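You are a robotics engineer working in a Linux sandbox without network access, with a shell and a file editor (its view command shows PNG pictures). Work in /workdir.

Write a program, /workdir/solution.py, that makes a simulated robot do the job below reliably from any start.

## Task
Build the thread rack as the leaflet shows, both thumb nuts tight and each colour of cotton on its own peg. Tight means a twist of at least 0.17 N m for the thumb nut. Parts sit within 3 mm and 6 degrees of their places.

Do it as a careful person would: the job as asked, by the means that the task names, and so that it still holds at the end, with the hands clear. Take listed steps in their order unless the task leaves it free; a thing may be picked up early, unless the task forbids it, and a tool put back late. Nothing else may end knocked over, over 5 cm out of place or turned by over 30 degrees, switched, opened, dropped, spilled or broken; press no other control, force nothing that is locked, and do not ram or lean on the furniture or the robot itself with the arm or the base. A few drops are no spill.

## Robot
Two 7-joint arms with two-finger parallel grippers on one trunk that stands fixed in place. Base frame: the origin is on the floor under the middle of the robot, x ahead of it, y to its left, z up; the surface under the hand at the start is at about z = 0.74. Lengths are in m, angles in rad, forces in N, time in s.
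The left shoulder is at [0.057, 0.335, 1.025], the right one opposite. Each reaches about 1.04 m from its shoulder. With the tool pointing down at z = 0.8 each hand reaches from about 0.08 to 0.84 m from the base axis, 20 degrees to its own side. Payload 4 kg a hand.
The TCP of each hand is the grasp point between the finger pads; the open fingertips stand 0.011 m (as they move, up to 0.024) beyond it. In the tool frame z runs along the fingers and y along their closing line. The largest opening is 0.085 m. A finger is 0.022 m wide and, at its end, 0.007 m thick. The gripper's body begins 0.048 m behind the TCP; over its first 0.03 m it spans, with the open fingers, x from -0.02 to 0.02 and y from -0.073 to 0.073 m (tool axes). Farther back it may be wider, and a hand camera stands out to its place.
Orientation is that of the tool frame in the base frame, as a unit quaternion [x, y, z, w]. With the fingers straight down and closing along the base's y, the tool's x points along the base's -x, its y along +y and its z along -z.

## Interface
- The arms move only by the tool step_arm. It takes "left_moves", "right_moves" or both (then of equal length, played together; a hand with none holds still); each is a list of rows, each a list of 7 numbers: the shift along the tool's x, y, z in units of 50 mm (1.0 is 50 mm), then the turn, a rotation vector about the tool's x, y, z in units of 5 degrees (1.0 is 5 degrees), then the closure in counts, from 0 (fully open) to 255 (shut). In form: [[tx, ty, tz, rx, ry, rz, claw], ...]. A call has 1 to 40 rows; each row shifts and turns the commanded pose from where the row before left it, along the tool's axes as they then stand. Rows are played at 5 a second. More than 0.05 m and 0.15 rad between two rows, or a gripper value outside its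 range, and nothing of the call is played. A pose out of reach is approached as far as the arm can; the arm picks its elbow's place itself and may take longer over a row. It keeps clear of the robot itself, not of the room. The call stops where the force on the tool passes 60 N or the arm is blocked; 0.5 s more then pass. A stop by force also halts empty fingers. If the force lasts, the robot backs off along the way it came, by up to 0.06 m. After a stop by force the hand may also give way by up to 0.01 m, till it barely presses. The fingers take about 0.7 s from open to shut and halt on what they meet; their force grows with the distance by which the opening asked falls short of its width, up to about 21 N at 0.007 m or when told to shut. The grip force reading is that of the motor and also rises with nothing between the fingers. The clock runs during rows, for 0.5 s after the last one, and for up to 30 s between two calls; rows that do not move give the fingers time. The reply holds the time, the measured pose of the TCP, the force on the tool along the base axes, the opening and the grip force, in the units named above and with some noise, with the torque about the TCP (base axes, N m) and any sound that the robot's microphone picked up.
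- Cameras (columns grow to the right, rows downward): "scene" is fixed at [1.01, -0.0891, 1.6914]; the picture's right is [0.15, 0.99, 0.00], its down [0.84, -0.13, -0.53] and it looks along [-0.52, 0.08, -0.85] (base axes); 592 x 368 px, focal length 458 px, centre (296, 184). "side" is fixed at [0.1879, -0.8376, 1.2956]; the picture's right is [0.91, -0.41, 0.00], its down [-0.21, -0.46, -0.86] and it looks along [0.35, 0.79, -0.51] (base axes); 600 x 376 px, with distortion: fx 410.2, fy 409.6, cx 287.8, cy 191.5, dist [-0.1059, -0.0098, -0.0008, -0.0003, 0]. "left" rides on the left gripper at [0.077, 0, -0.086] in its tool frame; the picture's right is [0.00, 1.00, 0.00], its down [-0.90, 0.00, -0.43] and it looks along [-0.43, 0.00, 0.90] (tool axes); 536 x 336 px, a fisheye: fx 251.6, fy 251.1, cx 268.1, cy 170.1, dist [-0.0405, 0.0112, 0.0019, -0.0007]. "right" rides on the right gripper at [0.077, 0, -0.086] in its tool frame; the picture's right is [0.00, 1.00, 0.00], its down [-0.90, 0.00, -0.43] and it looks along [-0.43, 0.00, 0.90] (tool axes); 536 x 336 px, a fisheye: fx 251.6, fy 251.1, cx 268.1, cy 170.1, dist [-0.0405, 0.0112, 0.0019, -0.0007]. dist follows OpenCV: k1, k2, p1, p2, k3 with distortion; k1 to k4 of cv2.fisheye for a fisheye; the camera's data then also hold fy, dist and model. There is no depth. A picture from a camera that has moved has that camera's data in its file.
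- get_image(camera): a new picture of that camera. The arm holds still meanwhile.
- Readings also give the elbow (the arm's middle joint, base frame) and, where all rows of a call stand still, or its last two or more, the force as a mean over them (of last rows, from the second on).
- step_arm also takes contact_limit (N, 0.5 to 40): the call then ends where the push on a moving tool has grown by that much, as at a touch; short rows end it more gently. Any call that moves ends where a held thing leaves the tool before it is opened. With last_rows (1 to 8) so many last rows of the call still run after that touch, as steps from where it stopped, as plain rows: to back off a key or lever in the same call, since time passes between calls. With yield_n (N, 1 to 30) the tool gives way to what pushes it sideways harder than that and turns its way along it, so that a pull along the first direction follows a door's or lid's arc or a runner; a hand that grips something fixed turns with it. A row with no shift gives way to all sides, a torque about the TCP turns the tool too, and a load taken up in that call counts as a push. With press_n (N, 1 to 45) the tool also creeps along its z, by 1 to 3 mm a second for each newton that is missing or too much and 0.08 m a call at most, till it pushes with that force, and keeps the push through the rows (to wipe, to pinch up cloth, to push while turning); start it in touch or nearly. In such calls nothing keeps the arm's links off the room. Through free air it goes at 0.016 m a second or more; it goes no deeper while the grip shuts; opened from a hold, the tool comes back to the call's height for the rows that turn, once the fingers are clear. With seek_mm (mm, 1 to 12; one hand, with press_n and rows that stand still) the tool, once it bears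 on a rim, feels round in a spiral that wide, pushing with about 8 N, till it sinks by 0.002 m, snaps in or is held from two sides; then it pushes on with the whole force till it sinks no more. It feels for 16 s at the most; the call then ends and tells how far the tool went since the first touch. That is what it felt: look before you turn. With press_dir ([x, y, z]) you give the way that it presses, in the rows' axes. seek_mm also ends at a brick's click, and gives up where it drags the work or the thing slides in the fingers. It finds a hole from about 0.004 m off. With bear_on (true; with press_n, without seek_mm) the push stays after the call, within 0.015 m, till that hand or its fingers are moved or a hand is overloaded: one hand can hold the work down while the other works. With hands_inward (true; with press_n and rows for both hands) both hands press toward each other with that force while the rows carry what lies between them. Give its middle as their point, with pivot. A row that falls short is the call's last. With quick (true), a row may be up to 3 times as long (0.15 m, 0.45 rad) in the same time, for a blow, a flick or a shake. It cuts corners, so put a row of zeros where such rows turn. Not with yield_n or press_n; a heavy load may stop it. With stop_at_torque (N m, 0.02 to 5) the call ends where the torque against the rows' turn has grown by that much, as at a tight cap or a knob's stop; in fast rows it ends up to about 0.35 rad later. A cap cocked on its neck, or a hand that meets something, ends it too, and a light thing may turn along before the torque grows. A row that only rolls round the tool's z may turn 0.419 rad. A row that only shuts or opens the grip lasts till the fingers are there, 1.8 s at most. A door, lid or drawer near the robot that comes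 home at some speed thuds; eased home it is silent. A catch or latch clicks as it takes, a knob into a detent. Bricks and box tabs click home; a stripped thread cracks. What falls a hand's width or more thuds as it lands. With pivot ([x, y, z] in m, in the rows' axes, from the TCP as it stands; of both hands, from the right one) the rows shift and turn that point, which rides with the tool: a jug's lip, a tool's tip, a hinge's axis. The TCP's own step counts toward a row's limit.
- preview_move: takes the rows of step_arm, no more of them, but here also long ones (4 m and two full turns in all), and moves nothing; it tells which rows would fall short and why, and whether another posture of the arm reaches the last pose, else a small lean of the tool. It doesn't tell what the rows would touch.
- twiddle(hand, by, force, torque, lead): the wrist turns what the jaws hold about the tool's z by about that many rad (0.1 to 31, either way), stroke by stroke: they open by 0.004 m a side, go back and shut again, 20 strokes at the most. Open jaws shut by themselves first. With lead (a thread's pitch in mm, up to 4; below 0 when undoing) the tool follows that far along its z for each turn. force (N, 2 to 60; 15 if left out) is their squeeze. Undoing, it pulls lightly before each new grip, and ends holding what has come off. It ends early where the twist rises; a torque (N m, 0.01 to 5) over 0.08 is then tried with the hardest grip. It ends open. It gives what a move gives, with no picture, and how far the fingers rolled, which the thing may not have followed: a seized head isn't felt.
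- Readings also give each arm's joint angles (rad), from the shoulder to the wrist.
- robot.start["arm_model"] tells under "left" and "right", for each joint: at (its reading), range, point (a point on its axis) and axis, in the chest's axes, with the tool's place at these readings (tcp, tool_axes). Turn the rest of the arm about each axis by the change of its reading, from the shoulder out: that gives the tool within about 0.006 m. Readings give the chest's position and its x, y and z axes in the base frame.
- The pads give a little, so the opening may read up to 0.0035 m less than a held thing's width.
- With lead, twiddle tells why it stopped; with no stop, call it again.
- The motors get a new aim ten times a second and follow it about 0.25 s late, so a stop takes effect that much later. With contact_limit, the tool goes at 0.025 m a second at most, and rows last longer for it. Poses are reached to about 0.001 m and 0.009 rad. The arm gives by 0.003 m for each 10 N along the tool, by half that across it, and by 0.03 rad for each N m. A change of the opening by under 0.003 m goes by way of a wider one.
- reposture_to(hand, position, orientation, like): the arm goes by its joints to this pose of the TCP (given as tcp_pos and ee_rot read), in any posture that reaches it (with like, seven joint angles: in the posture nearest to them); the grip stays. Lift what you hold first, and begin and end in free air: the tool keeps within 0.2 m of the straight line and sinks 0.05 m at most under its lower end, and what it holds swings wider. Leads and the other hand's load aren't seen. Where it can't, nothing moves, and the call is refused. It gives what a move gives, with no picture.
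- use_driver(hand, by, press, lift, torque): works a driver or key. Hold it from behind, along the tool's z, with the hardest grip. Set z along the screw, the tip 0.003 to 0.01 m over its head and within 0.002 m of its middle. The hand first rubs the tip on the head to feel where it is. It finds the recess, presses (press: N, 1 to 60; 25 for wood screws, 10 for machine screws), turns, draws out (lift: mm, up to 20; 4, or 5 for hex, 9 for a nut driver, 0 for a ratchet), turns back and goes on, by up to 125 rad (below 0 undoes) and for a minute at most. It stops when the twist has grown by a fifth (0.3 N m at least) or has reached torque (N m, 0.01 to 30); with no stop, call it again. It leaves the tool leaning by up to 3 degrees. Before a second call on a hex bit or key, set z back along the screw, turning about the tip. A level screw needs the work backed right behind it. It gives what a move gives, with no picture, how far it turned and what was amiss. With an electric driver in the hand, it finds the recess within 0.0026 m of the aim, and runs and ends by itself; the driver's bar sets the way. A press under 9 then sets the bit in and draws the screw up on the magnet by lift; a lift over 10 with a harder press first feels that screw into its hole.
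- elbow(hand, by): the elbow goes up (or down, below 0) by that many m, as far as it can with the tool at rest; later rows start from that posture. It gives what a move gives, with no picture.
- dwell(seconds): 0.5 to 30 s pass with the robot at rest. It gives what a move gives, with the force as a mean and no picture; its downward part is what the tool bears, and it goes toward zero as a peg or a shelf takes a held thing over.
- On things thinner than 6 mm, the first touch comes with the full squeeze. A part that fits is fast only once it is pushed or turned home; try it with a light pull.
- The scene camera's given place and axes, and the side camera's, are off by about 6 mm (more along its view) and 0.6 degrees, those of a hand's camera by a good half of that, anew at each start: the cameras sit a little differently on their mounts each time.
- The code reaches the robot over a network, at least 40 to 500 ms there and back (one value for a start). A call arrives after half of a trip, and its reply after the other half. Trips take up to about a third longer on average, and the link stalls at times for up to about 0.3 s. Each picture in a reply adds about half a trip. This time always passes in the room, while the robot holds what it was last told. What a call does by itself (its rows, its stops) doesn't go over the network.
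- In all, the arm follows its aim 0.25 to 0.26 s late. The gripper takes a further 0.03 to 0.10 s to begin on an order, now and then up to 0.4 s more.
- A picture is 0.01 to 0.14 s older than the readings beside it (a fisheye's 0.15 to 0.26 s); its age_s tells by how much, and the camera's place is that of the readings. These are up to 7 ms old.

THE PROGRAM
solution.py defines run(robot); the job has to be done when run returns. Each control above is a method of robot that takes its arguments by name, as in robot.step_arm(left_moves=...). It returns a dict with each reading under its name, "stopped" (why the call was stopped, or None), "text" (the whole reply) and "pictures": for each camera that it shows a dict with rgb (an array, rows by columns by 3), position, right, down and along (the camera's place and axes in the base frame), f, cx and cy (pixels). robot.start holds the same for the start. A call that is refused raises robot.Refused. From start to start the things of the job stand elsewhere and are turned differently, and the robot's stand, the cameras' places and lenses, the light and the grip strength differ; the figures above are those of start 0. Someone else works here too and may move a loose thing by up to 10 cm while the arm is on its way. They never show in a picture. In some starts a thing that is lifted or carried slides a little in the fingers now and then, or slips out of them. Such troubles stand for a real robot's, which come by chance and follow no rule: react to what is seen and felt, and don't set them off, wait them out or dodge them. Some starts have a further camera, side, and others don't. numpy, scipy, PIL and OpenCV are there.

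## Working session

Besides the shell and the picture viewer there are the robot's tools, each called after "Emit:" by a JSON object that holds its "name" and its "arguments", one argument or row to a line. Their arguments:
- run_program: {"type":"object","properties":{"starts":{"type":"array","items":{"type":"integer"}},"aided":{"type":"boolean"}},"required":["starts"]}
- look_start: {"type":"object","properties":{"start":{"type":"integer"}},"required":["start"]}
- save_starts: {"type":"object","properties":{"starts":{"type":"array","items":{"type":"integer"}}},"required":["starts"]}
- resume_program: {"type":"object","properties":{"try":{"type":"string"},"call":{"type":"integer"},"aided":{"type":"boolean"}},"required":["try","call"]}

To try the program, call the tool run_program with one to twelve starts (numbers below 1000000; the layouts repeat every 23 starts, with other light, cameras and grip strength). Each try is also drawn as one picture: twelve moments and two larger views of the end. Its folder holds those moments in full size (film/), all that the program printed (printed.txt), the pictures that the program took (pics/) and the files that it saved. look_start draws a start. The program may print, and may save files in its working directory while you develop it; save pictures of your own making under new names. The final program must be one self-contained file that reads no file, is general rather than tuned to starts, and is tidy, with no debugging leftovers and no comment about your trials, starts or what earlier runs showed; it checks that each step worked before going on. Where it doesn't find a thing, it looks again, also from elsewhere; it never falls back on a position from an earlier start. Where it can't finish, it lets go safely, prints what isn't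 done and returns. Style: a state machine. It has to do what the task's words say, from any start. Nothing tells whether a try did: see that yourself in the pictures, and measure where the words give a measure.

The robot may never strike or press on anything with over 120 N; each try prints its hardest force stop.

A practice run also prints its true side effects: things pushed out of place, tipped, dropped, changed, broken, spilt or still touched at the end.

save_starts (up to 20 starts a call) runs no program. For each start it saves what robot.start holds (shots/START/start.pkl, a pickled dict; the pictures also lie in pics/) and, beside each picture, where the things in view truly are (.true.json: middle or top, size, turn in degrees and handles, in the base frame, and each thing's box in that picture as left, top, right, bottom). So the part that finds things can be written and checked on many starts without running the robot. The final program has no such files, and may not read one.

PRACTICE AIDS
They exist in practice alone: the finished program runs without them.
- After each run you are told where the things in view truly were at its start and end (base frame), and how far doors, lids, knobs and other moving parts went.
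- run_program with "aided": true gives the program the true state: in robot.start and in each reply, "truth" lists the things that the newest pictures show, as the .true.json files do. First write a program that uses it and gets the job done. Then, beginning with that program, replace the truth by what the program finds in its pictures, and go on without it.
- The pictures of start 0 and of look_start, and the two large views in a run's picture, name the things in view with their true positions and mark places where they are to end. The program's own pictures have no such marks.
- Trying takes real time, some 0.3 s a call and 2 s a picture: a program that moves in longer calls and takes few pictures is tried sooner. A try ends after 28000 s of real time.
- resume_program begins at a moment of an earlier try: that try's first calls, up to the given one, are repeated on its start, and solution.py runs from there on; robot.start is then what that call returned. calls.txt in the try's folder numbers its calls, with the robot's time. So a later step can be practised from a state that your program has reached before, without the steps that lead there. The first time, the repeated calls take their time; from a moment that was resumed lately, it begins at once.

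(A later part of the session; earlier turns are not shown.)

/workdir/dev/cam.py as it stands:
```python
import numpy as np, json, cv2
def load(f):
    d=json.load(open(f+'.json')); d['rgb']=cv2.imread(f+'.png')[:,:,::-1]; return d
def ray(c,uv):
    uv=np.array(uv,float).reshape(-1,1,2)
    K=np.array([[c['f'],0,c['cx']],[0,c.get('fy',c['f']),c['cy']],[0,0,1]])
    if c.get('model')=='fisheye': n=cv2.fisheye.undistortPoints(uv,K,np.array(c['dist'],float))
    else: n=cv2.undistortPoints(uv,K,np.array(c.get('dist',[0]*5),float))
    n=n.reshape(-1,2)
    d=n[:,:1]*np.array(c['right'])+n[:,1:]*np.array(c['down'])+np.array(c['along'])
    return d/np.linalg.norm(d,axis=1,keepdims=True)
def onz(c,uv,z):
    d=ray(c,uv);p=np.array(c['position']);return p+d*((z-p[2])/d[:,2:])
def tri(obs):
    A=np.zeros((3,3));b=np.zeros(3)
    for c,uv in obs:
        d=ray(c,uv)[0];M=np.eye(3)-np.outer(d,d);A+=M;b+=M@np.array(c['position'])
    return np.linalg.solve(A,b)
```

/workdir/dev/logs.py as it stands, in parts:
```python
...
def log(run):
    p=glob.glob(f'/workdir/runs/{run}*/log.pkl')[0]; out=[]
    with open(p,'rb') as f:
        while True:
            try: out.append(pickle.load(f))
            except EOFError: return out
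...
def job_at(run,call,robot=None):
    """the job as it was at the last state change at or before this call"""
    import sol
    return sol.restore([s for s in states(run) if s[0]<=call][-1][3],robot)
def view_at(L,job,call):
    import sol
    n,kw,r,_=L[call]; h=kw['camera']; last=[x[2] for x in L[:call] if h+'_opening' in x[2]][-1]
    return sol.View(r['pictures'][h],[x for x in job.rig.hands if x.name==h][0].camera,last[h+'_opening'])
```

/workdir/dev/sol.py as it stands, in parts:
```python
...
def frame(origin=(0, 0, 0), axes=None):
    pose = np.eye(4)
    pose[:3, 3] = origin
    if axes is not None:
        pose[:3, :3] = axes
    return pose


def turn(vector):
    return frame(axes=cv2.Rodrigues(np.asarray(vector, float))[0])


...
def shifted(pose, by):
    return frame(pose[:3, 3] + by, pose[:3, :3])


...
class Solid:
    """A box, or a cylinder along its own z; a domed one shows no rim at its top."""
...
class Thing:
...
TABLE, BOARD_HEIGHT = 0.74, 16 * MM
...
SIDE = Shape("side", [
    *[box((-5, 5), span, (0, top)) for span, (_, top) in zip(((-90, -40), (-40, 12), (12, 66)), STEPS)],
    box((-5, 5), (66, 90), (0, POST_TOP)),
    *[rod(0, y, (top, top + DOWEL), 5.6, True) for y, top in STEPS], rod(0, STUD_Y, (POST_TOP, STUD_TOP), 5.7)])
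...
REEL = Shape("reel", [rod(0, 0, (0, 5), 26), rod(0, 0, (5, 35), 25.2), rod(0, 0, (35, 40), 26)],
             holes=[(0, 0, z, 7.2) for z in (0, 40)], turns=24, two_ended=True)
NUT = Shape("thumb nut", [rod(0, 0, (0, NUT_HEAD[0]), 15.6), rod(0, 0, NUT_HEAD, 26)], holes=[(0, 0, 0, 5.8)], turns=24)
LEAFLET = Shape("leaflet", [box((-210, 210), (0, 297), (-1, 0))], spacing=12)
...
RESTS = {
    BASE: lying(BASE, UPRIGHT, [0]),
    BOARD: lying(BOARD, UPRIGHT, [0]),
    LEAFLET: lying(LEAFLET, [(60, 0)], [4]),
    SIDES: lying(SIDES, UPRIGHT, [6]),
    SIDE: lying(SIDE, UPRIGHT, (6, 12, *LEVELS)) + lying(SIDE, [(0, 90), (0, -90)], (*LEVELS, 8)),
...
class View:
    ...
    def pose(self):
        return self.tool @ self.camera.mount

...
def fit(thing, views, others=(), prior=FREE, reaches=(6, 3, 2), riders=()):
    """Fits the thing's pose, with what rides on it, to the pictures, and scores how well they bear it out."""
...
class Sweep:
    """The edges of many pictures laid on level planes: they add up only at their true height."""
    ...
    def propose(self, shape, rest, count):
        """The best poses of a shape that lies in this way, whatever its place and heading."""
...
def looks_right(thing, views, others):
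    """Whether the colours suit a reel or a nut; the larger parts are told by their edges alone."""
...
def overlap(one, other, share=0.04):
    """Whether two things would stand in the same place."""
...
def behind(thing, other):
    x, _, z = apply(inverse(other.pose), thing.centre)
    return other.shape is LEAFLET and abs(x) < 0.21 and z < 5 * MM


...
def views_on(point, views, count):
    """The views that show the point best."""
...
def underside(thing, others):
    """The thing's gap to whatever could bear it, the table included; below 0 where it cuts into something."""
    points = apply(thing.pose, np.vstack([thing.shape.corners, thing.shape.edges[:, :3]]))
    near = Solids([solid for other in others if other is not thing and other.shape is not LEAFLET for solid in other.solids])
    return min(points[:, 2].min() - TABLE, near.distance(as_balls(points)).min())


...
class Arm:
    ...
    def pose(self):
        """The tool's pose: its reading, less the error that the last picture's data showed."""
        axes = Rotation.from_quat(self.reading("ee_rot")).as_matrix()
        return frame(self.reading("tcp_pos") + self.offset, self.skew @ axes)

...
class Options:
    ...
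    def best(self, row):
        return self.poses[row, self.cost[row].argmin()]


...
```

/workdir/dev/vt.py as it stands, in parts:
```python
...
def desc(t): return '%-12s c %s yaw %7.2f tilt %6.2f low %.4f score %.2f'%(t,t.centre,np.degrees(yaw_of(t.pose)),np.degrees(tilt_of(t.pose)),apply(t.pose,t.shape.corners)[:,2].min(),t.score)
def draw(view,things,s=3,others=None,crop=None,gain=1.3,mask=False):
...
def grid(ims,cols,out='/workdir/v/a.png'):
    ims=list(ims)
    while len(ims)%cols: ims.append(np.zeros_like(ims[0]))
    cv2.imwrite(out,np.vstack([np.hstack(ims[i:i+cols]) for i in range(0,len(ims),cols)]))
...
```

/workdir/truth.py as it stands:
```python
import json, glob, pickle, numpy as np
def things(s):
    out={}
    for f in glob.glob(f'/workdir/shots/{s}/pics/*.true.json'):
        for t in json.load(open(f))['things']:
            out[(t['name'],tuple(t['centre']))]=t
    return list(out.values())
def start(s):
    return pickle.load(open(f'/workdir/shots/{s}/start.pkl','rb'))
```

```bash
cd /workdir/dev; cat > u1.py <<'EOF'
# replay a search for the side in 026_start84
from vt import *
from logs import *
run='026_start84'
L=log(run)
a,b=int(sys.argv[1]),int(sys.argv[2])
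job=job_at(run,a); rig=job.rig
V=[view_at(L,job,i) for i in range(a,b) if L[i][0]=='get_image']
print(len(V),desc(job.sought))
known=[t for t in rig.things if t is not job.sought]
for t in known:
    if t.shape not in (REEL,NUT): print('  ',desc(t))
guess=Thing(SIDE,job.sought.pose.copy())
guess.pose=shifted(guess.pose,np.array([.942,-.043,.841])-guess.centre)
views=views_on(guess.centre,V,6)
for p in (0,-.07,.07):
    g=Thing(SIDE,frame(guess.centre)@guess.pose@np.linalg.inv(frame(guess.pose[:3,3])@frame([0,0,0]))*0+guess.pose@frame(SIDE.middle)@turn(p*X)@frame(-SIDE.middle)) if False else Thing(SIDE,guess.pose@frame(SIDE.middle)@turn(p*X)@frame(-SIDE.middle))
    fit(g,views,known,reaches=(6,4,2,2)); print(p,desc(g),g.seen,'under',underside(g,known),[behind(g,o) for o in known if o.shape is LEAFLET],looks_right(g,views,known),[overlap(g,o) for o in known if overlap(g,o)])
    if p==0 or g.score>best.score: best=g
print(best.pose)
grid([draw(v,[best],1.0,known) for v in views],2)
centre=np.r_[job.sought.centre[:2],TABLE+.02]
sw=Sweep(V,Solid(frame(centre),np.array([.2,.2,.1])))
for k,rest in enumerate(RESTS[SIDE][:5]):
    for j,t in enumerate(sw.propose(SIDE,rest,35)):
        if np.linalg.norm(t.centre-best.centre)<.02 or j<2:
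            d0=desc(t); ok=not any(overlap(t,o,.25) or behind(t,o) for o in known); fit(t,views_on(t.centre,V,6),known,reaches=(4,2)); print(k,j,ok,d0,'->',desc(t))
EOF
python3 u1.py 138 172 2>&1 | cut -c1-260 | head -60
```

```text
14 side         c [ 0.9304 -0.1019  0.8357] yaw -132.71 tilt   6.87 low 0.7405 score 0.00
   leaflet      c [0.8746 0.2425 0.8762] yaw  -44.62 tilt  59.44 low 0.7477 score 0.53
   base         c [0.6535 0.0499 0.753 ] yaw  -45.80 tilt   0.00 low 0.7400 score 0.51
   board        c [0.4526 0.2479 0.748 ] yaw   45.01 tilt   0.00 low 0.7400 score 1.26
   slotted board c [ 0.8595 -0.17    0.748 ] yaw   42.54 tilt   0.00 low 0.7400 score 0.99
   side         c [ 0.9099 -0.1245  0.8364] yaw -137.40 tilt   0.27 low 0.7458 score 0.54
   board's pins c [0.4073 0.2028 0.761 ] yaw -135.00 tilt   0.00 low 0.7560 score 0.45
   rail         c [ 0.8634 -0.1667  0.775 ] yaw  -47.49 tilt   0.00 low 0.7560 score 0.88
   rail         c [ 0.8155 -0.2106  0.775 ] yaw  -47.51 tilt   0.00 low 0.7560 score 0.83
   rail         c [ 0.7674 -0.2547  0.775 ] yaw  -47.55 tilt   0.00 low 0.7560 score 0.82
   tie bar      c [0.4917 0.2867 0.761 ] yaw  134.97 tilt   0.00 low 0.7560 score 0.73
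0 side         c [ 0.9416 -0.0427  0.8402] yaw -136.62 tilt  15.27 low 0.7451 score 0.55 1151 under -0.0009076031367951094 [np.False_] True []
-0.07 side         c [ 0.9416 -0.0427  0.8402] yaw -136.62 tilt  15.28 low 0.7451 score 0.55 1152 under -0.0009113845889812361 [np.False_] True []
0.07 side         c [ 0.9416 -0.0427  0.8402] yaw -136.62 tilt  15.27 low 0.7451 score 0.55 1153 under -0.0009171617592576751 [np.False_] True []
[[-0.7031  0.671   0.2353  0.9203]
 [-0.6644 -0.7379  0.1186 -0.0535]
 [ 0.2532 -0.0729  0.9647  0.7529]
 [ 0.      0.      0.      1.    ]]
0 0 False side         c [ 0.9104 -0.1239  0.8365] yaw -137.22 tilt   0.00 low 0.7460 score 0.00 -> side         c [ 0.9097 -0.1242  0.8364] yaw -137.35 tilt   0.25 low 0.7455 score 0.62
0 1 True side         c [0.7944 0.0221 0.8365] yaw  -46.82 tilt   0.00 low 0.7460 score 0.00 -> side         c [0.7915 0.019  0.8371] yaw  -45.86 tilt   2.39 low 0.7438 score 0.16
0 20 True side         c [ 0.9384 -0.0439  0.8365] yaw -124.30 tilt   0.00 low 0.7460 score 0.00 -> side         c [ 0.9389 -0.0455  0.8399] yaw -126.90 tilt   5.98 low 0.7426 score 0.24
1 0 False side         c [ 0.9084 -0.1239  0.8425] yaw -137.22 tilt   0.00 low 0.7520 score 0.00 -> side         c [ 0.9097 -0.1241  0.837 ] yaw -137.48 tilt   0.49 low 0.7457 score 0.62
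1 1 False side         c [ 0.8944 -0.1079  0.8425] yaw -138.83 tilt   0.00 low 0.7520 score 0.00 -> side         c [ 0.8931 -0.1062  0.8373] yaw -137.97 tilt   0.65 low 0.7462 score 0.32
2 0 False side         c [ 0.9104 -0.1219  0.8305] yaw -137.22 tilt   0.00 low 0.7400 score 0.00 -> side         c [ 0.9097 -0.1242  0.8366] yaw -137.36 tilt   0.28 low 0.7456 score 0.65
2 1 True side         c [ 0.8164 -0.2339  0.8305] yaw   46.82 tilt   0.00 low 0.7400 score 0.00 -> side         c [ 0.8164 -0.2348  0.8308] yaw   45.56 tilt   0.34 low 0.7398 score 0.21
3 0 False side         c [ 0.9084 -0.1239  0.8465] yaw -137.22 tilt   0.00 low 0.7560 score 0.00 -> side         c [ 0.9097 -0.1241  0.8371] yaw -137.62 tilt   0.59 low 0.7457 score 0.62
3 1 True side         c [0.7924 0.0141 0.8465] yaw  -45.20 tilt   0.00 low 0.7560 score 0.00 -> side         c [0.791  0.0165 0.8397] yaw  -45.03 tilt   2.79 low 0.7463 score 0.16
3 31 True side         c [ 0.9384 -0.0439  0.8465] yaw -133.99 tilt   0.00 low 0.7560 score 0.00 -> side         c [ 0.9387 -0.0446  0.8415] yaw -133.87 tilt   6.48 low 0.7456 score 0.33
3 34 True side         c [ 0.9404 -0.0519  0.8465] yaw -124.30 tilt   0.00 low 0.7560 score 0.00 -> side         c [ 0.9426 -0.0485  0.8367] yaw -127.91 tilt   4.07 low 0.7460 score 0.22
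4 0 False side         c [ 0.9064 -0.1279  0.8565] yaw -138.83 tilt   0.00 low 0.7660 score 0.00 -> side         c [ 0.9096 -0.1244  0.837 ] yaw -137.23 tilt   0.71 low 0.7456 score 0.47
4 1 True side         c [ 0.8364 -0.1679  0.8565] yaw -137.22 tilt   0.00 low 0.7660 score 0.00 -> side         c [ 0.835  -0.1683  0.8656] yaw -136.77 tilt   4.54 low 0.7701 score 0.15
```

View /workdir/v/a.png

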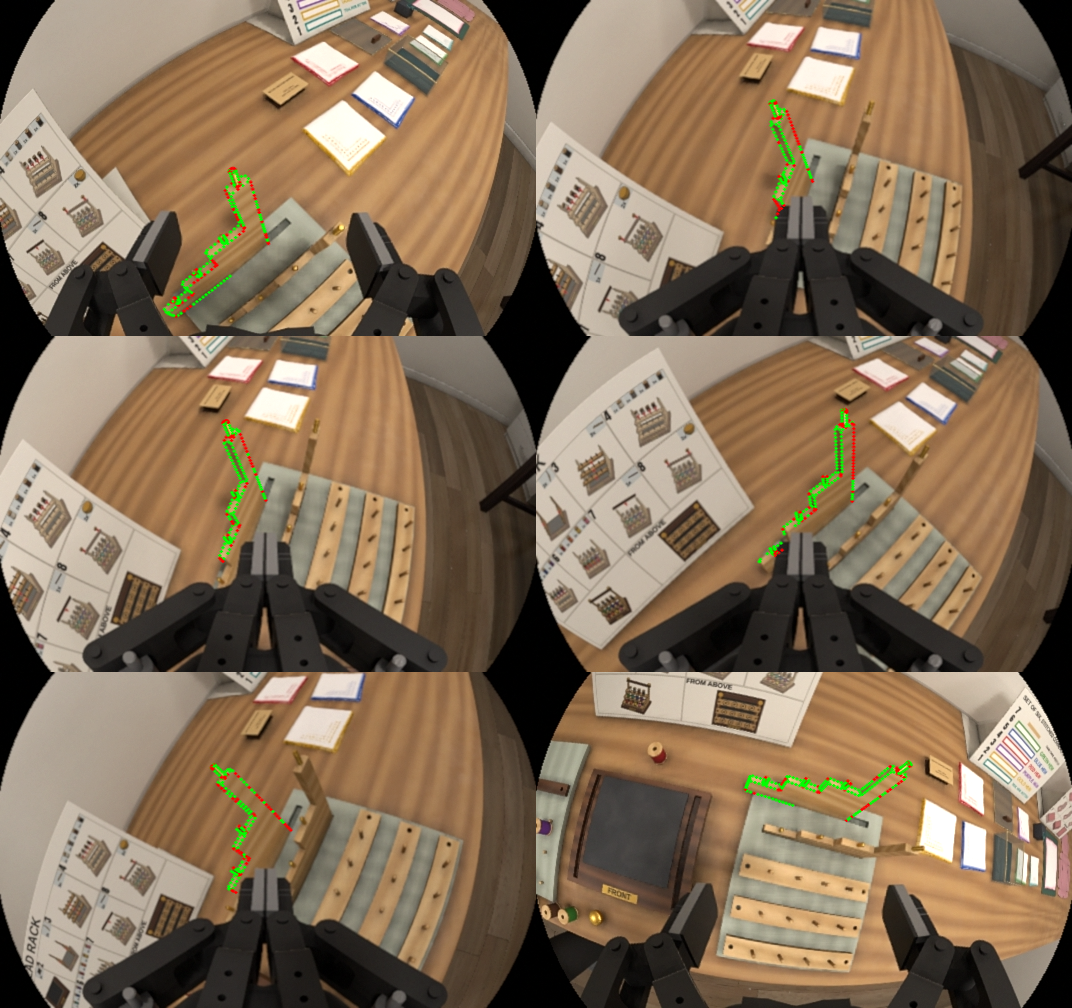

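```bash
cd /workdir; sed -n 60,168p src/20_parts.py; cat dev/ed.py
```

```text
                continue
            for one, other in itertools.product((-1, 1), repeat=2):
                corner = solid.pose[:3, 3] + (one * first + other * second) * solid.half
                edges.append([[*(corner + at * along), *along, *first]
                              for at in self.spread(along @ solid.half, spacing)])
        return edges

    def is_crease(self, edges):
        """True edges have one or three of the four quarters round them filled."""
        points, normal = edges[:, :3], edges[:, 6:]
        other = np.cross(edges[:, 3:6], normal)
        filled = sum(self.body.distance(as_balls(points + 0.1 * MM * (a * normal + b * other))) < 0
                     for a, b in itertools.product((-1, 1), repeat=2))
        return filled % 2 == 1

    def outline(self, eye):
        """Points and directions of the edges and outlines that show from the eye, in own axes."""
        axis, radius, side = self.flanks[:, :3], self.flanks[:, 3:4], self.flanks[:, 4:]
        towards = (eye - axis) * [1, 1, 0]
        share = radius / np.maximum(np.linalg.norm(towards, axis=1, keepdims=True), 1e-9)
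        sideways = side * np.sqrt(np.maximum(1 - share ** 2, 0)) * np.cross(Z, unit(towards))
        flanks = (axis + radius * (share * unit(towards) + sideways))[share[:, 0] < 0.5]
        points = np.vstack([self.edges[:, :3], flanks])
        directions = np.vstack([self.edges[:, 3:6], np.tile(Z, (len(flanks), 1))])
        shown = ~self.body.hide(eye, points)
        return points[shown], directions[shown]

    def resting(self, pose, level):
        """The pose moved up or down until the lowest point is at this level."""
        return shifted(pose, (level - apply(pose, self.corners)[:, 2].min()) * Z)


@dataclass(eq=False)
class Thing:
    shape: Shape
    pose: np.ndarray
    score: float = 0.0
    seen: int = 0
    colour: str = ""
    placed: bool = False

    @property
    def centre(self):
        return apply(self.pose, self.shape.middle)

    @property
    def solids(self):
        return [solid.moved(self.pose) for solid in self.shape.solids]

    def __str__(self):
        return f"{self.colour} {self.shape.name}".strip()


TABLE, BOARD_HEIGHT = 0.74, 16 * MM
STEPS = ((-66, 30), (-14, 58), (38, 86))
KIT_SLOTS = (67.5, 124.5)
PEGS = (-66, -22, 22, 66)
SLOT_X, SLOT_FLOOR, SLOT_TOP = 100, 12, 22
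STUD_Y, POST_TOP, STUD_TOP = 78, 160, 181
RAIL_TOP, PEG_TOP, DOWEL, BAR_TOP = 12, 38, 19, 10
NUT_HEAD = (6.5, 17.3)

BASE = Shape("base", [
    box((-120, 120), (-100, 100), (0, SLOT_FLOOR)), box((-94.5, 94.5), (-100, 100), (SLOT_FLOOR, SLOT_TOP)),
    *[box((s * 105.5, s * 120), (-100, 100), (SLOT_FLOOR, SLOT_TOP)) for s in (-1, 1)],
    *[box((s * 94.5, s * 105.5), (t * 90.5, t * 100), (SLOT_FLOOR, SLOT_TOP)) for s in (-1, 1) for t in (-1, 1)],
    box((-85, 85), (-60, 90), (SLOT_TOP, 26)), box((-35, 35), (-98, -84), (SLOT_TOP, 22.6))], spacing=9)
BOARD = Shape("board", [box((-150, 150), (-120, 120), (0, 16))], spacing=10, turns=2)
SLOTTED = Shape("slotted board", [
    box((-150, 150), (-120, 120), (0, 6)), *[box((-150, 150), (t * 90.5, t * 120), (6, 16)) for t in (-1, 1)],
    *[box(span, (-90.5, 90.5), (6, 16)) for span in ((-150, 61.5), (73.5, 118.5), (130.5, 150))]], spacing=10)
PINS = Shape("board's pins", [rod(x, y, (16, 26), 5.6) for x in (6, 64, 122) for y in (-87, -29, 29, 87)])
SIDE = Shape("side", [
    *[box((-5, 5), span, (0, top)) for span, (_, top) in zip(((-90, -40), (-40, 12), (12, 66)), STEPS)],
    box((-5, 5), (66, 90), (0, POST_TOP)),
    *[rod(0, y, (top, top + DOWEL), 5.6, True) for y, top in STEPS], rod(0, STUD_Y, (POST_TOP, STUD_TOP), 5.7)])
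SIDES = Shape("sides in their slots", [Solid(shifted(solid.pose, (x - np.mean(KIT_SLOTS)) * MM * X), solid.half, solid.round, solid.domed)
                                       for x in KIT_SLOTS for solid in SIDE.solids], spacing=9)
RAIL = Shape("rail", [box((-110, 110), (-17, 17), (0, RAIL_TOP)),
                      *[rod(x, 0, (RAIL_TOP, PEG_TOP), 5.6, True) for x in PEGS]],
             holes=[(x, 0, z, 7) for x in (-SLOT_X, SLOT_X) for z in (0, RAIL_TOP)], spacing=7, turns=2)
BAR = Shape("tie bar", [box((-114, 114), (-11, 11), (0, BAR_TOP))],
            holes=[(x, 0, z, 7) for x in (-SLOT_X, SLOT_X) for z in (0, BAR_TOP)], turns=2, two_ended=True)
REEL = Shape("reel", [rod(0, 0, (0, 5), 26), rod(0, 0, (5, 35), 25.2), rod(0, 0, (35, 40), 26)],
             holes=[(0, 0, z, 7.2) for z in (0, 40)], turns=24, two_ended=True)
NUT = Shape("thumb nut", [rod(0, 0, (0, NUT_HEAD[0]), 15.6), rod(0, 0, NUT_HEAD, 26)], holes=[(0, 0, 0, 5.8)], turns=24)
LEAFLET = Shape("leaflet", [box((-210, 210), (0, 297), (-1, 0))], spacing=12)


def lying(shape, ways, heights):
    """Poses from turns about x and y (degrees) and heights of the lowest point (millimetres)."""
    return [shape.resting(turn(np.radians(pitch) * Y) @ turn(np.radians(roll) * X), TABLE + height * MM)
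            for roll, pitch in ways for height in heights]


UPRIGHT, ON_EDGE, UPSIDE_DOWN = [(0, 0)], [(90, 0)], [(180, 0)]
LEVELS = (0, 16, 26)
RESTS = {
    BASE: lying(BASE, UPRIGHT, [0]),
    BOARD: lying(BOARD, UPRIGHT, [0]),
    LEAFLET: lying(LEAFLET, [(60, 0)], [4]),
    SIDES: lying(SIDES, UPRIGHT, [6]),
    SIDE: lying(SIDE, UPRIGHT, (6, 12, *LEVELS)) + lying(SIDE, [(0, 90), (0, -90)], (*LEVELS, 8)),
    RAIL: lying(RAIL, UPRIGHT, (16, 0)) + lying(RAIL, [(0, 6), (27, 0), (14, 0), (12, 5), (-12, 5), (42, 0)], [0])
    + lying(RAIL, UPRIGHT, [26]) + lying(RAIL, [(90, 0), (135, 0)], LEVELS),
    BAR: lying(BAR, UPRIGHT, (16, 0, 26)) + lying(BAR, [(0, 7), (30, 0), (0, 3), (90, 0)], (0, 16)),
    REEL: lying(REEL, UPRIGHT + ON_EDGE, LEVELS) + lying(REEL, [(55, 0), (72, 0), (30, 0)], (0, 16)),
    NUT: lying(NUT, UPRIGHT + UPSIDE_DOWN, LEVELS) + lying(NUT, [(135, 0), (45, 0), (90, 0)], (0, 16)),
}
def sub(f,a,b,n=1):
    f='/workdir/src/'+[x for x in __import__('os').listdir('/workdir/src') if x.startswith(f)][0]
    s=open(f).read(); assert s.count(a)>=1,(f,a); open(f,'w').write(s.replace(a,b) if n==0 else s.replace(a,b,n))
def between(f,a,b,new):
    """replaces from the start of a up to (not including) b"""
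    f='/workdir/src/'+[x for x in __import__('os').listdir('/workdir/src') if x.startswith(f)][0]
    s=open(f).read(); i=s.index(a); j=len(s) if b is None else s.index(b,i+1); open(f,'w').write(s[:i]+new+s[j:])
```

```bash
cd /workdir; cat src/60_grasps.py
```

```text
# ---------------------------------------------------------------- choosing grasps

HOVER = 0.04


@dataclass
class Grips:
    """Ways to hold a shape: the tool's poses in its axes, the jaws (shut on it, and open round it) and their costs."""
    poses: np.ndarray
    jaws: np.ndarray
    costs: np.ndarray

    def __getitem__(self, chosen):
        return Grips(self.poses[chosen], self.jaws[chosen], self.costs[chosen])


def pinches(shape, closing, width, faces, anchors, pitches, depths, asides=(0,), weight=0.1, extra=0, marks=()):
    """Holds across a pair of faces: the anchor lies so deep in the pads and so far aside of their middle.

    A hold costs more for a short bite, for a long lever, and for each of the marks that the camera does not show.
    """
    tip, sideways = fingertip(width * MM), np.cross(closing, -Z)
    face = np.vstack([apply(solid.pose, list(itertools.product(*[Shape.spread(half, 1.5 * MM) for half in solid.half])))
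                      for solid in faces])
    hand = hand_balls(int(width + 12))
    for anchor, pitch, depth, aside in itertools.product(anchors, pitches, depths, asides):
        pose = frame_zx(np.array(anchor) * MM, -Z, sideways) @ turn(np.radians(pitch) * Y) \
            @ frame((aside * MM, 0, depth * MM - tip))
        local = (apply(inverse(pose), face + error * MM * sideways) for error in (-2, 2))
        patches = [points[(np.abs(points[:, 0]) < 10.5 * MM) & (np.abs(points[:, 2] - tip + 0.016) < 0.015)]
                   for points in local]
        bite = min(np.minimum(tip - patch[:, 2], 11 * MM - np.abs(patch[:, 0])).max(initial=0) for patch in patches)
        if bite < 3 * MM or shape.body.distance(np.c_[apply(pose, hand[:, :3]), hand[:, 3]]).min() < 3 * MM:
            continue
        if shape.body.distance(as_balls(apply(pose, MOUNT[None, :3, 3]))).min() < 0.04:
            continue
        spread = max(min(np.sqrt(patch.var(axis=0).sum()) for patch in patches), 0.1 * MM)
        lever = np.linalg.norm((apply(pose, patches[0].mean(axis=0)) - shape.core.mean(axis=0))[:2])
        if lever * weight < 25 * spread:
            cost = 6 * MM / spread + lever * (weight / 11 / spread + 8) + 3 * np.exp((3 * MM - bite) / (2 * MM))
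            sights = [unit(apply(inverse(pose @ MOUNT), mark)) for mark in marks]
            cost += sum(1.5 * (sight[1] < -0.52) for sight in sights)
            yield pose, np.array([width, max(width + 9, 24)]) * MM, cost + extra
            if width > 20 and shape is not SIDE:
                yield pose, np.array([width, width + 4.5]) * MM, cost + extra + 0.4


@functools.lru_cache(maxsize=None)
def grips_of(shape):
    def pitches(most):
        return range(-most, most + 1, 15)

    def plank(length, width, top, marks=()):
        return pinches(shape, Y, width, [box((-length, length), (0, 0), (0, top))],
                       [(x, 0, top / 2) for x in (0, -22, 22, -44, 44, -70, 70)], pitches(60), range(-10, 7, 2),
                       weight=0.6, marks=marks)

    def endwise(length):
        return [(frame_zx(shape.middle, -X, way * Y) @ frame((0, 0, depth * MM - fingertip(length * MM))),
                 np.array([length, length + 9]) * MM, 3) for way in (-1, 1) for depth in (3, 8)]

    if shape is REEL:
        holds = [*pinches(REEL, Y, 26, [box((0, 0), (0, 0), (0, 40))], [(0, 0, 28)], pitches(120), (1, 5, 9, 14), (-5, 0, 5)),
                 *endwise(40)]
    elif shape is NUT:
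        holds = [*pinches(NUT, Y, 26, [box((0, 0), (0, 0), NUT_HEAD)], [(0, 0, 12)], pitches(180)[1:], (0, 2, 4, 6, 9),
                          (-8.5, -7, -3.5, 0, 3.5, 7, 8.5)), *endwise(NUT_HEAD[1])]
    elif shape is RAIL:
        holds = list(plank(110, 34, RAIL_TOP))
        for closing, x in itertools.product((X, Y), PEGS[1:3]):
            holds += pinches(RAIL, closing, 5.6, [box((x, x), (0, 0), (RAIL_TOP, PEG_TOP - 3))], [(x, 0, 25)],
                             pitches(75), (4, 9), weight=0.6, extra=4)
    elif shape is BAR:
        holds = plank(114, 22, BAR_TOP, [np.array([x, 0, BAR_TOP]) * MM for x in (-SLOT_X, SLOT_X)])
    else:
        plates = [Solid(solid.pose, solid.half * [0, 1, 1]) for solid in SIDE.solids if not solid.round]
        anchors = [(0, -78, 24), (0, -55, 24), (0, -26, 46), (0, 0, 46), (0, 10, 52), (0, 26, 72), (0, 78, 60), (0, 78, 140)]
        post = [box((-5, 5), (78, 78), (104, 160))]
        holds = [hold for way in (-1, 1) for hold in (
            *pinches(SIDE, way * X, 10, plates, anchors, pitches(90), (2, 7, 14), weight=1.3),
            *pinches(SIDE, way * Y, 24, post, [(0, 78, 135)], pitches(135), (-6, -3, 0, 3, 10), weight=2.0))]
        for way, skew in itertools.product((-1, 1), np.radians([-23, 23])):
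            holds += pinches(SIDE, way * heading(np.pi / 2 + skew), round(24 * np.cos(skew) + 10 * abs(np.sin(skew))), post,
                             [(0, 78, 135)], (-85, -75, -60, 60, 75, 85), (8, 14), weight=2.0, extra=2 + 3 * abs(skew))
    return Grips(*(np.array(column) for column in zip(*holds)))


def backed_off(poses, by=HOVER):
    """The poses drawn back as nearly upward as the plane of the pads allows."""
    closing, poses = poses[..., :3, 1], poses.copy()
    poses[..., :3, 3] += by * unit(Z - closing[..., 2:] * closing)
    return poses


def awkwardness(hand, poses):
    """What it costs to work at the poses: the arm's strain, the tool's lean, and likeness to what has failed."""
    flat = poses.reshape(-1, 4, 4)
    upward = flat[:, 2, :3]
    lean = 0.8 * (1 + upward[:, 2]) + 0.6 * np.maximum(-upward[:, 0], 0) + np.abs(upward[:, 1])
    cost = np.maximum(hand.strain(flat), hand.strain(backed_off(flat))) + lean
    for unlike in (flat - pose for owner, pose in hand.rig.shunned if owner is hand):
        cost += 4 * np.exp(-np.sum((unlike[:, :2, 3] / 0.03) ** 2, axis=1) - np.sum((unlike[:, :3, :3] / 0.6) ** 2, axis=(1, 2)))
    return np.where(np.abs(upward[:, 1]) < 0.7, cost, np.inf).reshape(poses.shape[:-2])


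def crowding(hand, gaps):
    """What it costs to work with these gaps to other things; more after each failure."""
    narrow = 3 * (1 + 2 * len(hand.rig.shunned)) * np.exp(-np.abs(gaps) / (2.5 * MM))
    return np.where(gaps > MM, narrow + 0.5 * np.exp(-np.abs(gaps) / 0.015), np.inf)


class Options:
    """The poses with which a hand could hold a thing at one place; their costs are made exact only as needed."""

    def __init__(self, hand, thing, pose, grips):
        self.hand, self.grips, self.obstacles = hand, grips, hand.obstacles(thing)
        self.poses = pose @ thing.shape.symmetries @ grips.poses[:, None]
        self.awkward = awkwardness(hand, self.poses)
        self.cost, self.exact = self.awkward.copy(), np.isinf(self.awkward)
        self.weigh(*np.nonzero(~self.exact), whole=False)

    def weigh(self, rows, columns, whole):
        spreads = self.grips.jaws[rows, 1]
        for spread in np.unique(spreads):
            chosen = rows[spreads == spread], columns[spreads == spread]
            poses, body = self.poses[chosen], self.hand.body(spread)
            if whole:
                gaps = np.min([*self.hand.clearance(poses, body, self.obstacles),
                               *self.hand.clearance(backed_off(poses, HOVER / 2), body, self.obstacles)], axis=0)
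                for lift in LIFTS[:7:2]:
                    above = self.hand.raised(backed_off(poses), lift)
                    gaps = np.minimum(gaps, self.hand.clearance(above, body, self.obstacles)[0])
            else:
                tips = body[(body[:, 2] > body[:, 2].max() - 1e-6)]
                gaps = np.minimum(*self.hand.clearance(poses, tips, self.obstacles))
            self.cost[chosen] = self.awkward[chosen] + crowding(self.hand, gaps)
            self.exact[chosen] = whole | np.isinf(self.cost[chosen])

    def refine(self, rows):
        columns = np.argsort(self.cost[rows], axis=1)[:, :4]
        rows = np.broadcast_to(rows[:, None], columns.shape)
        vague = ~self.exact[rows, columns]
        self.weigh(rows[vague], columns[vague], whole=True)

    def best(self, row):
        return self.poses[row, self.cost[row].argmin()]


def agree(*options, count=1):
    """The cheapest grips that suit all the options: their indices and their costs."""
    while True:
        total = options[0].grips.costs + sum(option.cost.min(axis=1) for option in options)
        order = np.argsort(total)[:count + 15]
        order = order[np.isfinite(total[order])]
        best = order[:count]
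        if all(option.exact[best, option.cost[best].argmin(axis=1)].all() for option in options):
            return best, total[best]
        for option in options:
            option.refine(order)


@dataclass
class Move:
    """One carry of a thing: to its place in the rack, or to a stop on the way where it is taken anew."""
    cost: float
    hand: Hand
    thing: Thing
    grasp: np.ndarray
    jaws: np.ndarray
    stop: np.ndarray = None


def carry(hand, thing, start, goal, grips):
    """The best way to carry the thing from one pose to another in one hold, or None."""
    taking, leaving = Options(hand, thing, start, grips), Options(hand, thing, goal, grips)
    for row, cost in zip(*agree(taking, leaving)):
        return Move(cost + 0.5 * hand.is_parked, hand, thing, taking.best(row), grips.jaws[row])
    return None


def cheapest(moves):
    return min((move for move in moves if move), key=lambda move: move.cost, default=None)


class Relief:
    """How high the table and the things on it stand: the least and the most within a finger's breadth of each point."""

    CELL, SPAN = 2 * MM, 0.8

    def __init__(self, rig, things):
        self.corner = rig.area.pose[:2, 3] - self.SPAN
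        heights = np.zeros([int(2 * self.SPAN / self.CELL)] * 2, np.float32)
        blocks = [solid.corners() for thing in things for solid in thing.solids]
        for points in [rig.ground, *sorted(blocks, key=lambda points: points[:, 2].max())]:
            cv2.fillConvexPoly(heights, cv2.convexHull(self.cells(points)), float(points[:, 2].max()))
        self.least, self.most = ndimage.minimum_filter(heights, 7), ndimage.maximum_filter(heights, 11)

    def cells(self, points):
        return np.clip(np.round((points[..., :2] - self.corner) / self.CELL), 0, 2 * self.SPAN / self.CELL - 1).astype(np.int32)

    def bears(self, footprints, level, share):
        """Which footprints are clear of anything above the level, and rest on it with this share of their points."""
        column, row = np.moveaxis(self.cells(footprints), -1, 0)
        return ((self.most[row, column] < level + 2 * MM).all(axis=1)
                & ((self.least[row, column] > level - 2 * MM).mean(axis=1) >= share))


def resting_places(rig, thing):
    """Poses in which the thing could be set down, upright or as it lies; a long one may bridge a gap."""
    shape, relief = thing.shape, Relief(rig, [other for other in rig.things if other is not thing])
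    attitudes = lying(shape, UPRIGHT + ON_EDGE * (shape is NUT), [0])
    if (thing.pose @ shape.symmetries)[:, 2, 2].max() < 0.5:
        attitudes.append(thing.pose)
    spots, poses = np.array([frame(point * [1, 1, 0]) for point in raster(rig.area, 0.025)]), []
    for attitude, level in itertools.product(attitudes, TABLE + np.array(LEVELS) * MM):
        rest = shape.resting(shifted(attitude, -apply(attitude, shape.middle)), level)
        footprint = apply(rest, np.vstack([shape.edges[:, :3], shape.core])) * [1, 1, 0]
        footprint = np.unique(np.round(footprint / (4 * MM)), axis=0) * 4 * MM
        turns = shape.turns if abs(rest[2, 2]) > 0.9 else 1
        for yaw in yaw_of(rig.area.pose) + np.arange(0, 2 * np.pi / turns - 0.01, np.pi / 6):
            places = spots @ turn(yaw * Z)
            footprints = footprint @ places[:, :3, :3].transpose(0, 2, 1) + places[:, None, :3, 3]
            poses += list(places[relief.bears(footprints, level, 0.75 if shape.size > 0.05 else 1)] @ rest)
    return np.array(poses).reshape(-1, 4, 4)


def ease(hand, thing, places, grips):
    """For each place about the least cost of holding the thing there in one of the grips."""
    result = np.full(len(places), np.inf)
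    if not len(grips.costs):
        return result
    shape, obstacles, body = thing.shape, hand.obstacles(thing), hand.body(np.median(grips.jaws[:, 1]))
    holds, is_tip = shape.symmetries[::2 if shape.turns > 2 else 1] @ grips.poses[:, None], body[:, 2] > -0.02
    for index, place in enumerate(places):
        poses = place @ holds
        floor = np.where(is_tip, apply(place, shape.corners)[:, 2].min(), TABLE)
        spare = np.min(poses[..., 2, :3] @ body[:, :3].T - body[:, 3] - floor, axis=-1) + poses[..., 2, 3]
        rows, columns = np.nonzero(spare > MM)
        poses = poses[rows, columns]
        cost = awkwardness(hand, poses) + grips.costs[rows]
        best = np.argsort(cost)[:min(12, np.isfinite(cost).sum()):2]
        if len(best):
            result[index] = np.min(cost[best] + crowding(hand, hand.clearance(poses[best], body, obstacles)[0]))
    return result


def workable(hand, thing, pose):
    """A choice of the grips that work at this pose."""
    grips = grips_of(thing.shape)
    rows, _ = agree(Options(hand, thing, pose, grips), count=150)
    return grips[rows]


def unfinished(place):
    """What a stop costs from which the thing cannot go straight to its goal: less the more nearly upright it is."""
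    return 30 + 10 * tilt_of(place)


def by_way_of_a_stop(rig, thing, goal):
    """The best first move where the thing has to be set down and taken anew, or None."""
    taking, leaving = ({hand: grips for hand in rig.hands for grips in [workable(hand, thing, pose)] if len(grips.costs)}
                       for pose in (thing.pose, goal))
    if not taking or not leaving:
        return None
    everywhere = resting_places(rig, thing)
    remoteness = np.linalg.norm(everywhere[:, :3, 3] - rig.all(BASE)[0].centre, axis=1)
    everywhere = everywhere[np.argsort(remoteness * np.random.default_rng(0).random(len(everywhere)))]
    moves = []
    for batch in range(0, min(len(everywhere), 1200), 300):
        places = everywhere[batch:batch + 300]
        promise = np.zeros(len(places))
        for choice, most in ((taking, promise + np.inf), (leaving, np.array([unfinished(place) for place in places]))):
            hopeful = np.isfinite(promise)
            promise[hopeful] += np.min([ease(hand, thing, places[hopeful], grips[::1 + len(grips.costs) // 50])
                                        for hand, grips in choice.items()] + [most[hopeful]], axis=0)
        for place in places[np.argsort(promise)[:min(10, np.isfinite(promise).sum())]]:
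            first, second = (cheapest(carry(hand, thing, start, end, grips) for hand, grips in choice.items())
                             for choice, start, end in ((taking, thing.pose, place), (leaving, place, goal)))
            if first:
                first.stop = place
                first.cost += second.cost if second else unfinished(place)
                moves.append(first)
        if any(move.cost < 30 for move in moves):
            break
    return cheapest(moves)


def plan(rig, things, goals, bearable):
    """The best first move toward the first goal, or None; the things that are left must serve the later goals.

    A stop on the way is considered only where no straight carry has a bearable cost.
    """
    moves = [[cheapest(carry(hand, thing, thing.pose, goal, grips_of(thing.shape)) for hand in rig.hands) for thing in things]
             for goal in goals[:len(things)]]
    costs = np.array([[move.cost if move else 50 for move in row] for row in moves])
    costs[1:] = np.minimum(costs[1:], 15)
    easy = [move if move and move.cost < bearable else None for move in moves[0]]
    return (easy[linear_sum_assignment(costs)[1][0]] or cheapest(easy)
            or cheapest([*moves[0], *(by_way_of_a_stop(rig, thing, goals[0]) for thing in things)]))
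```

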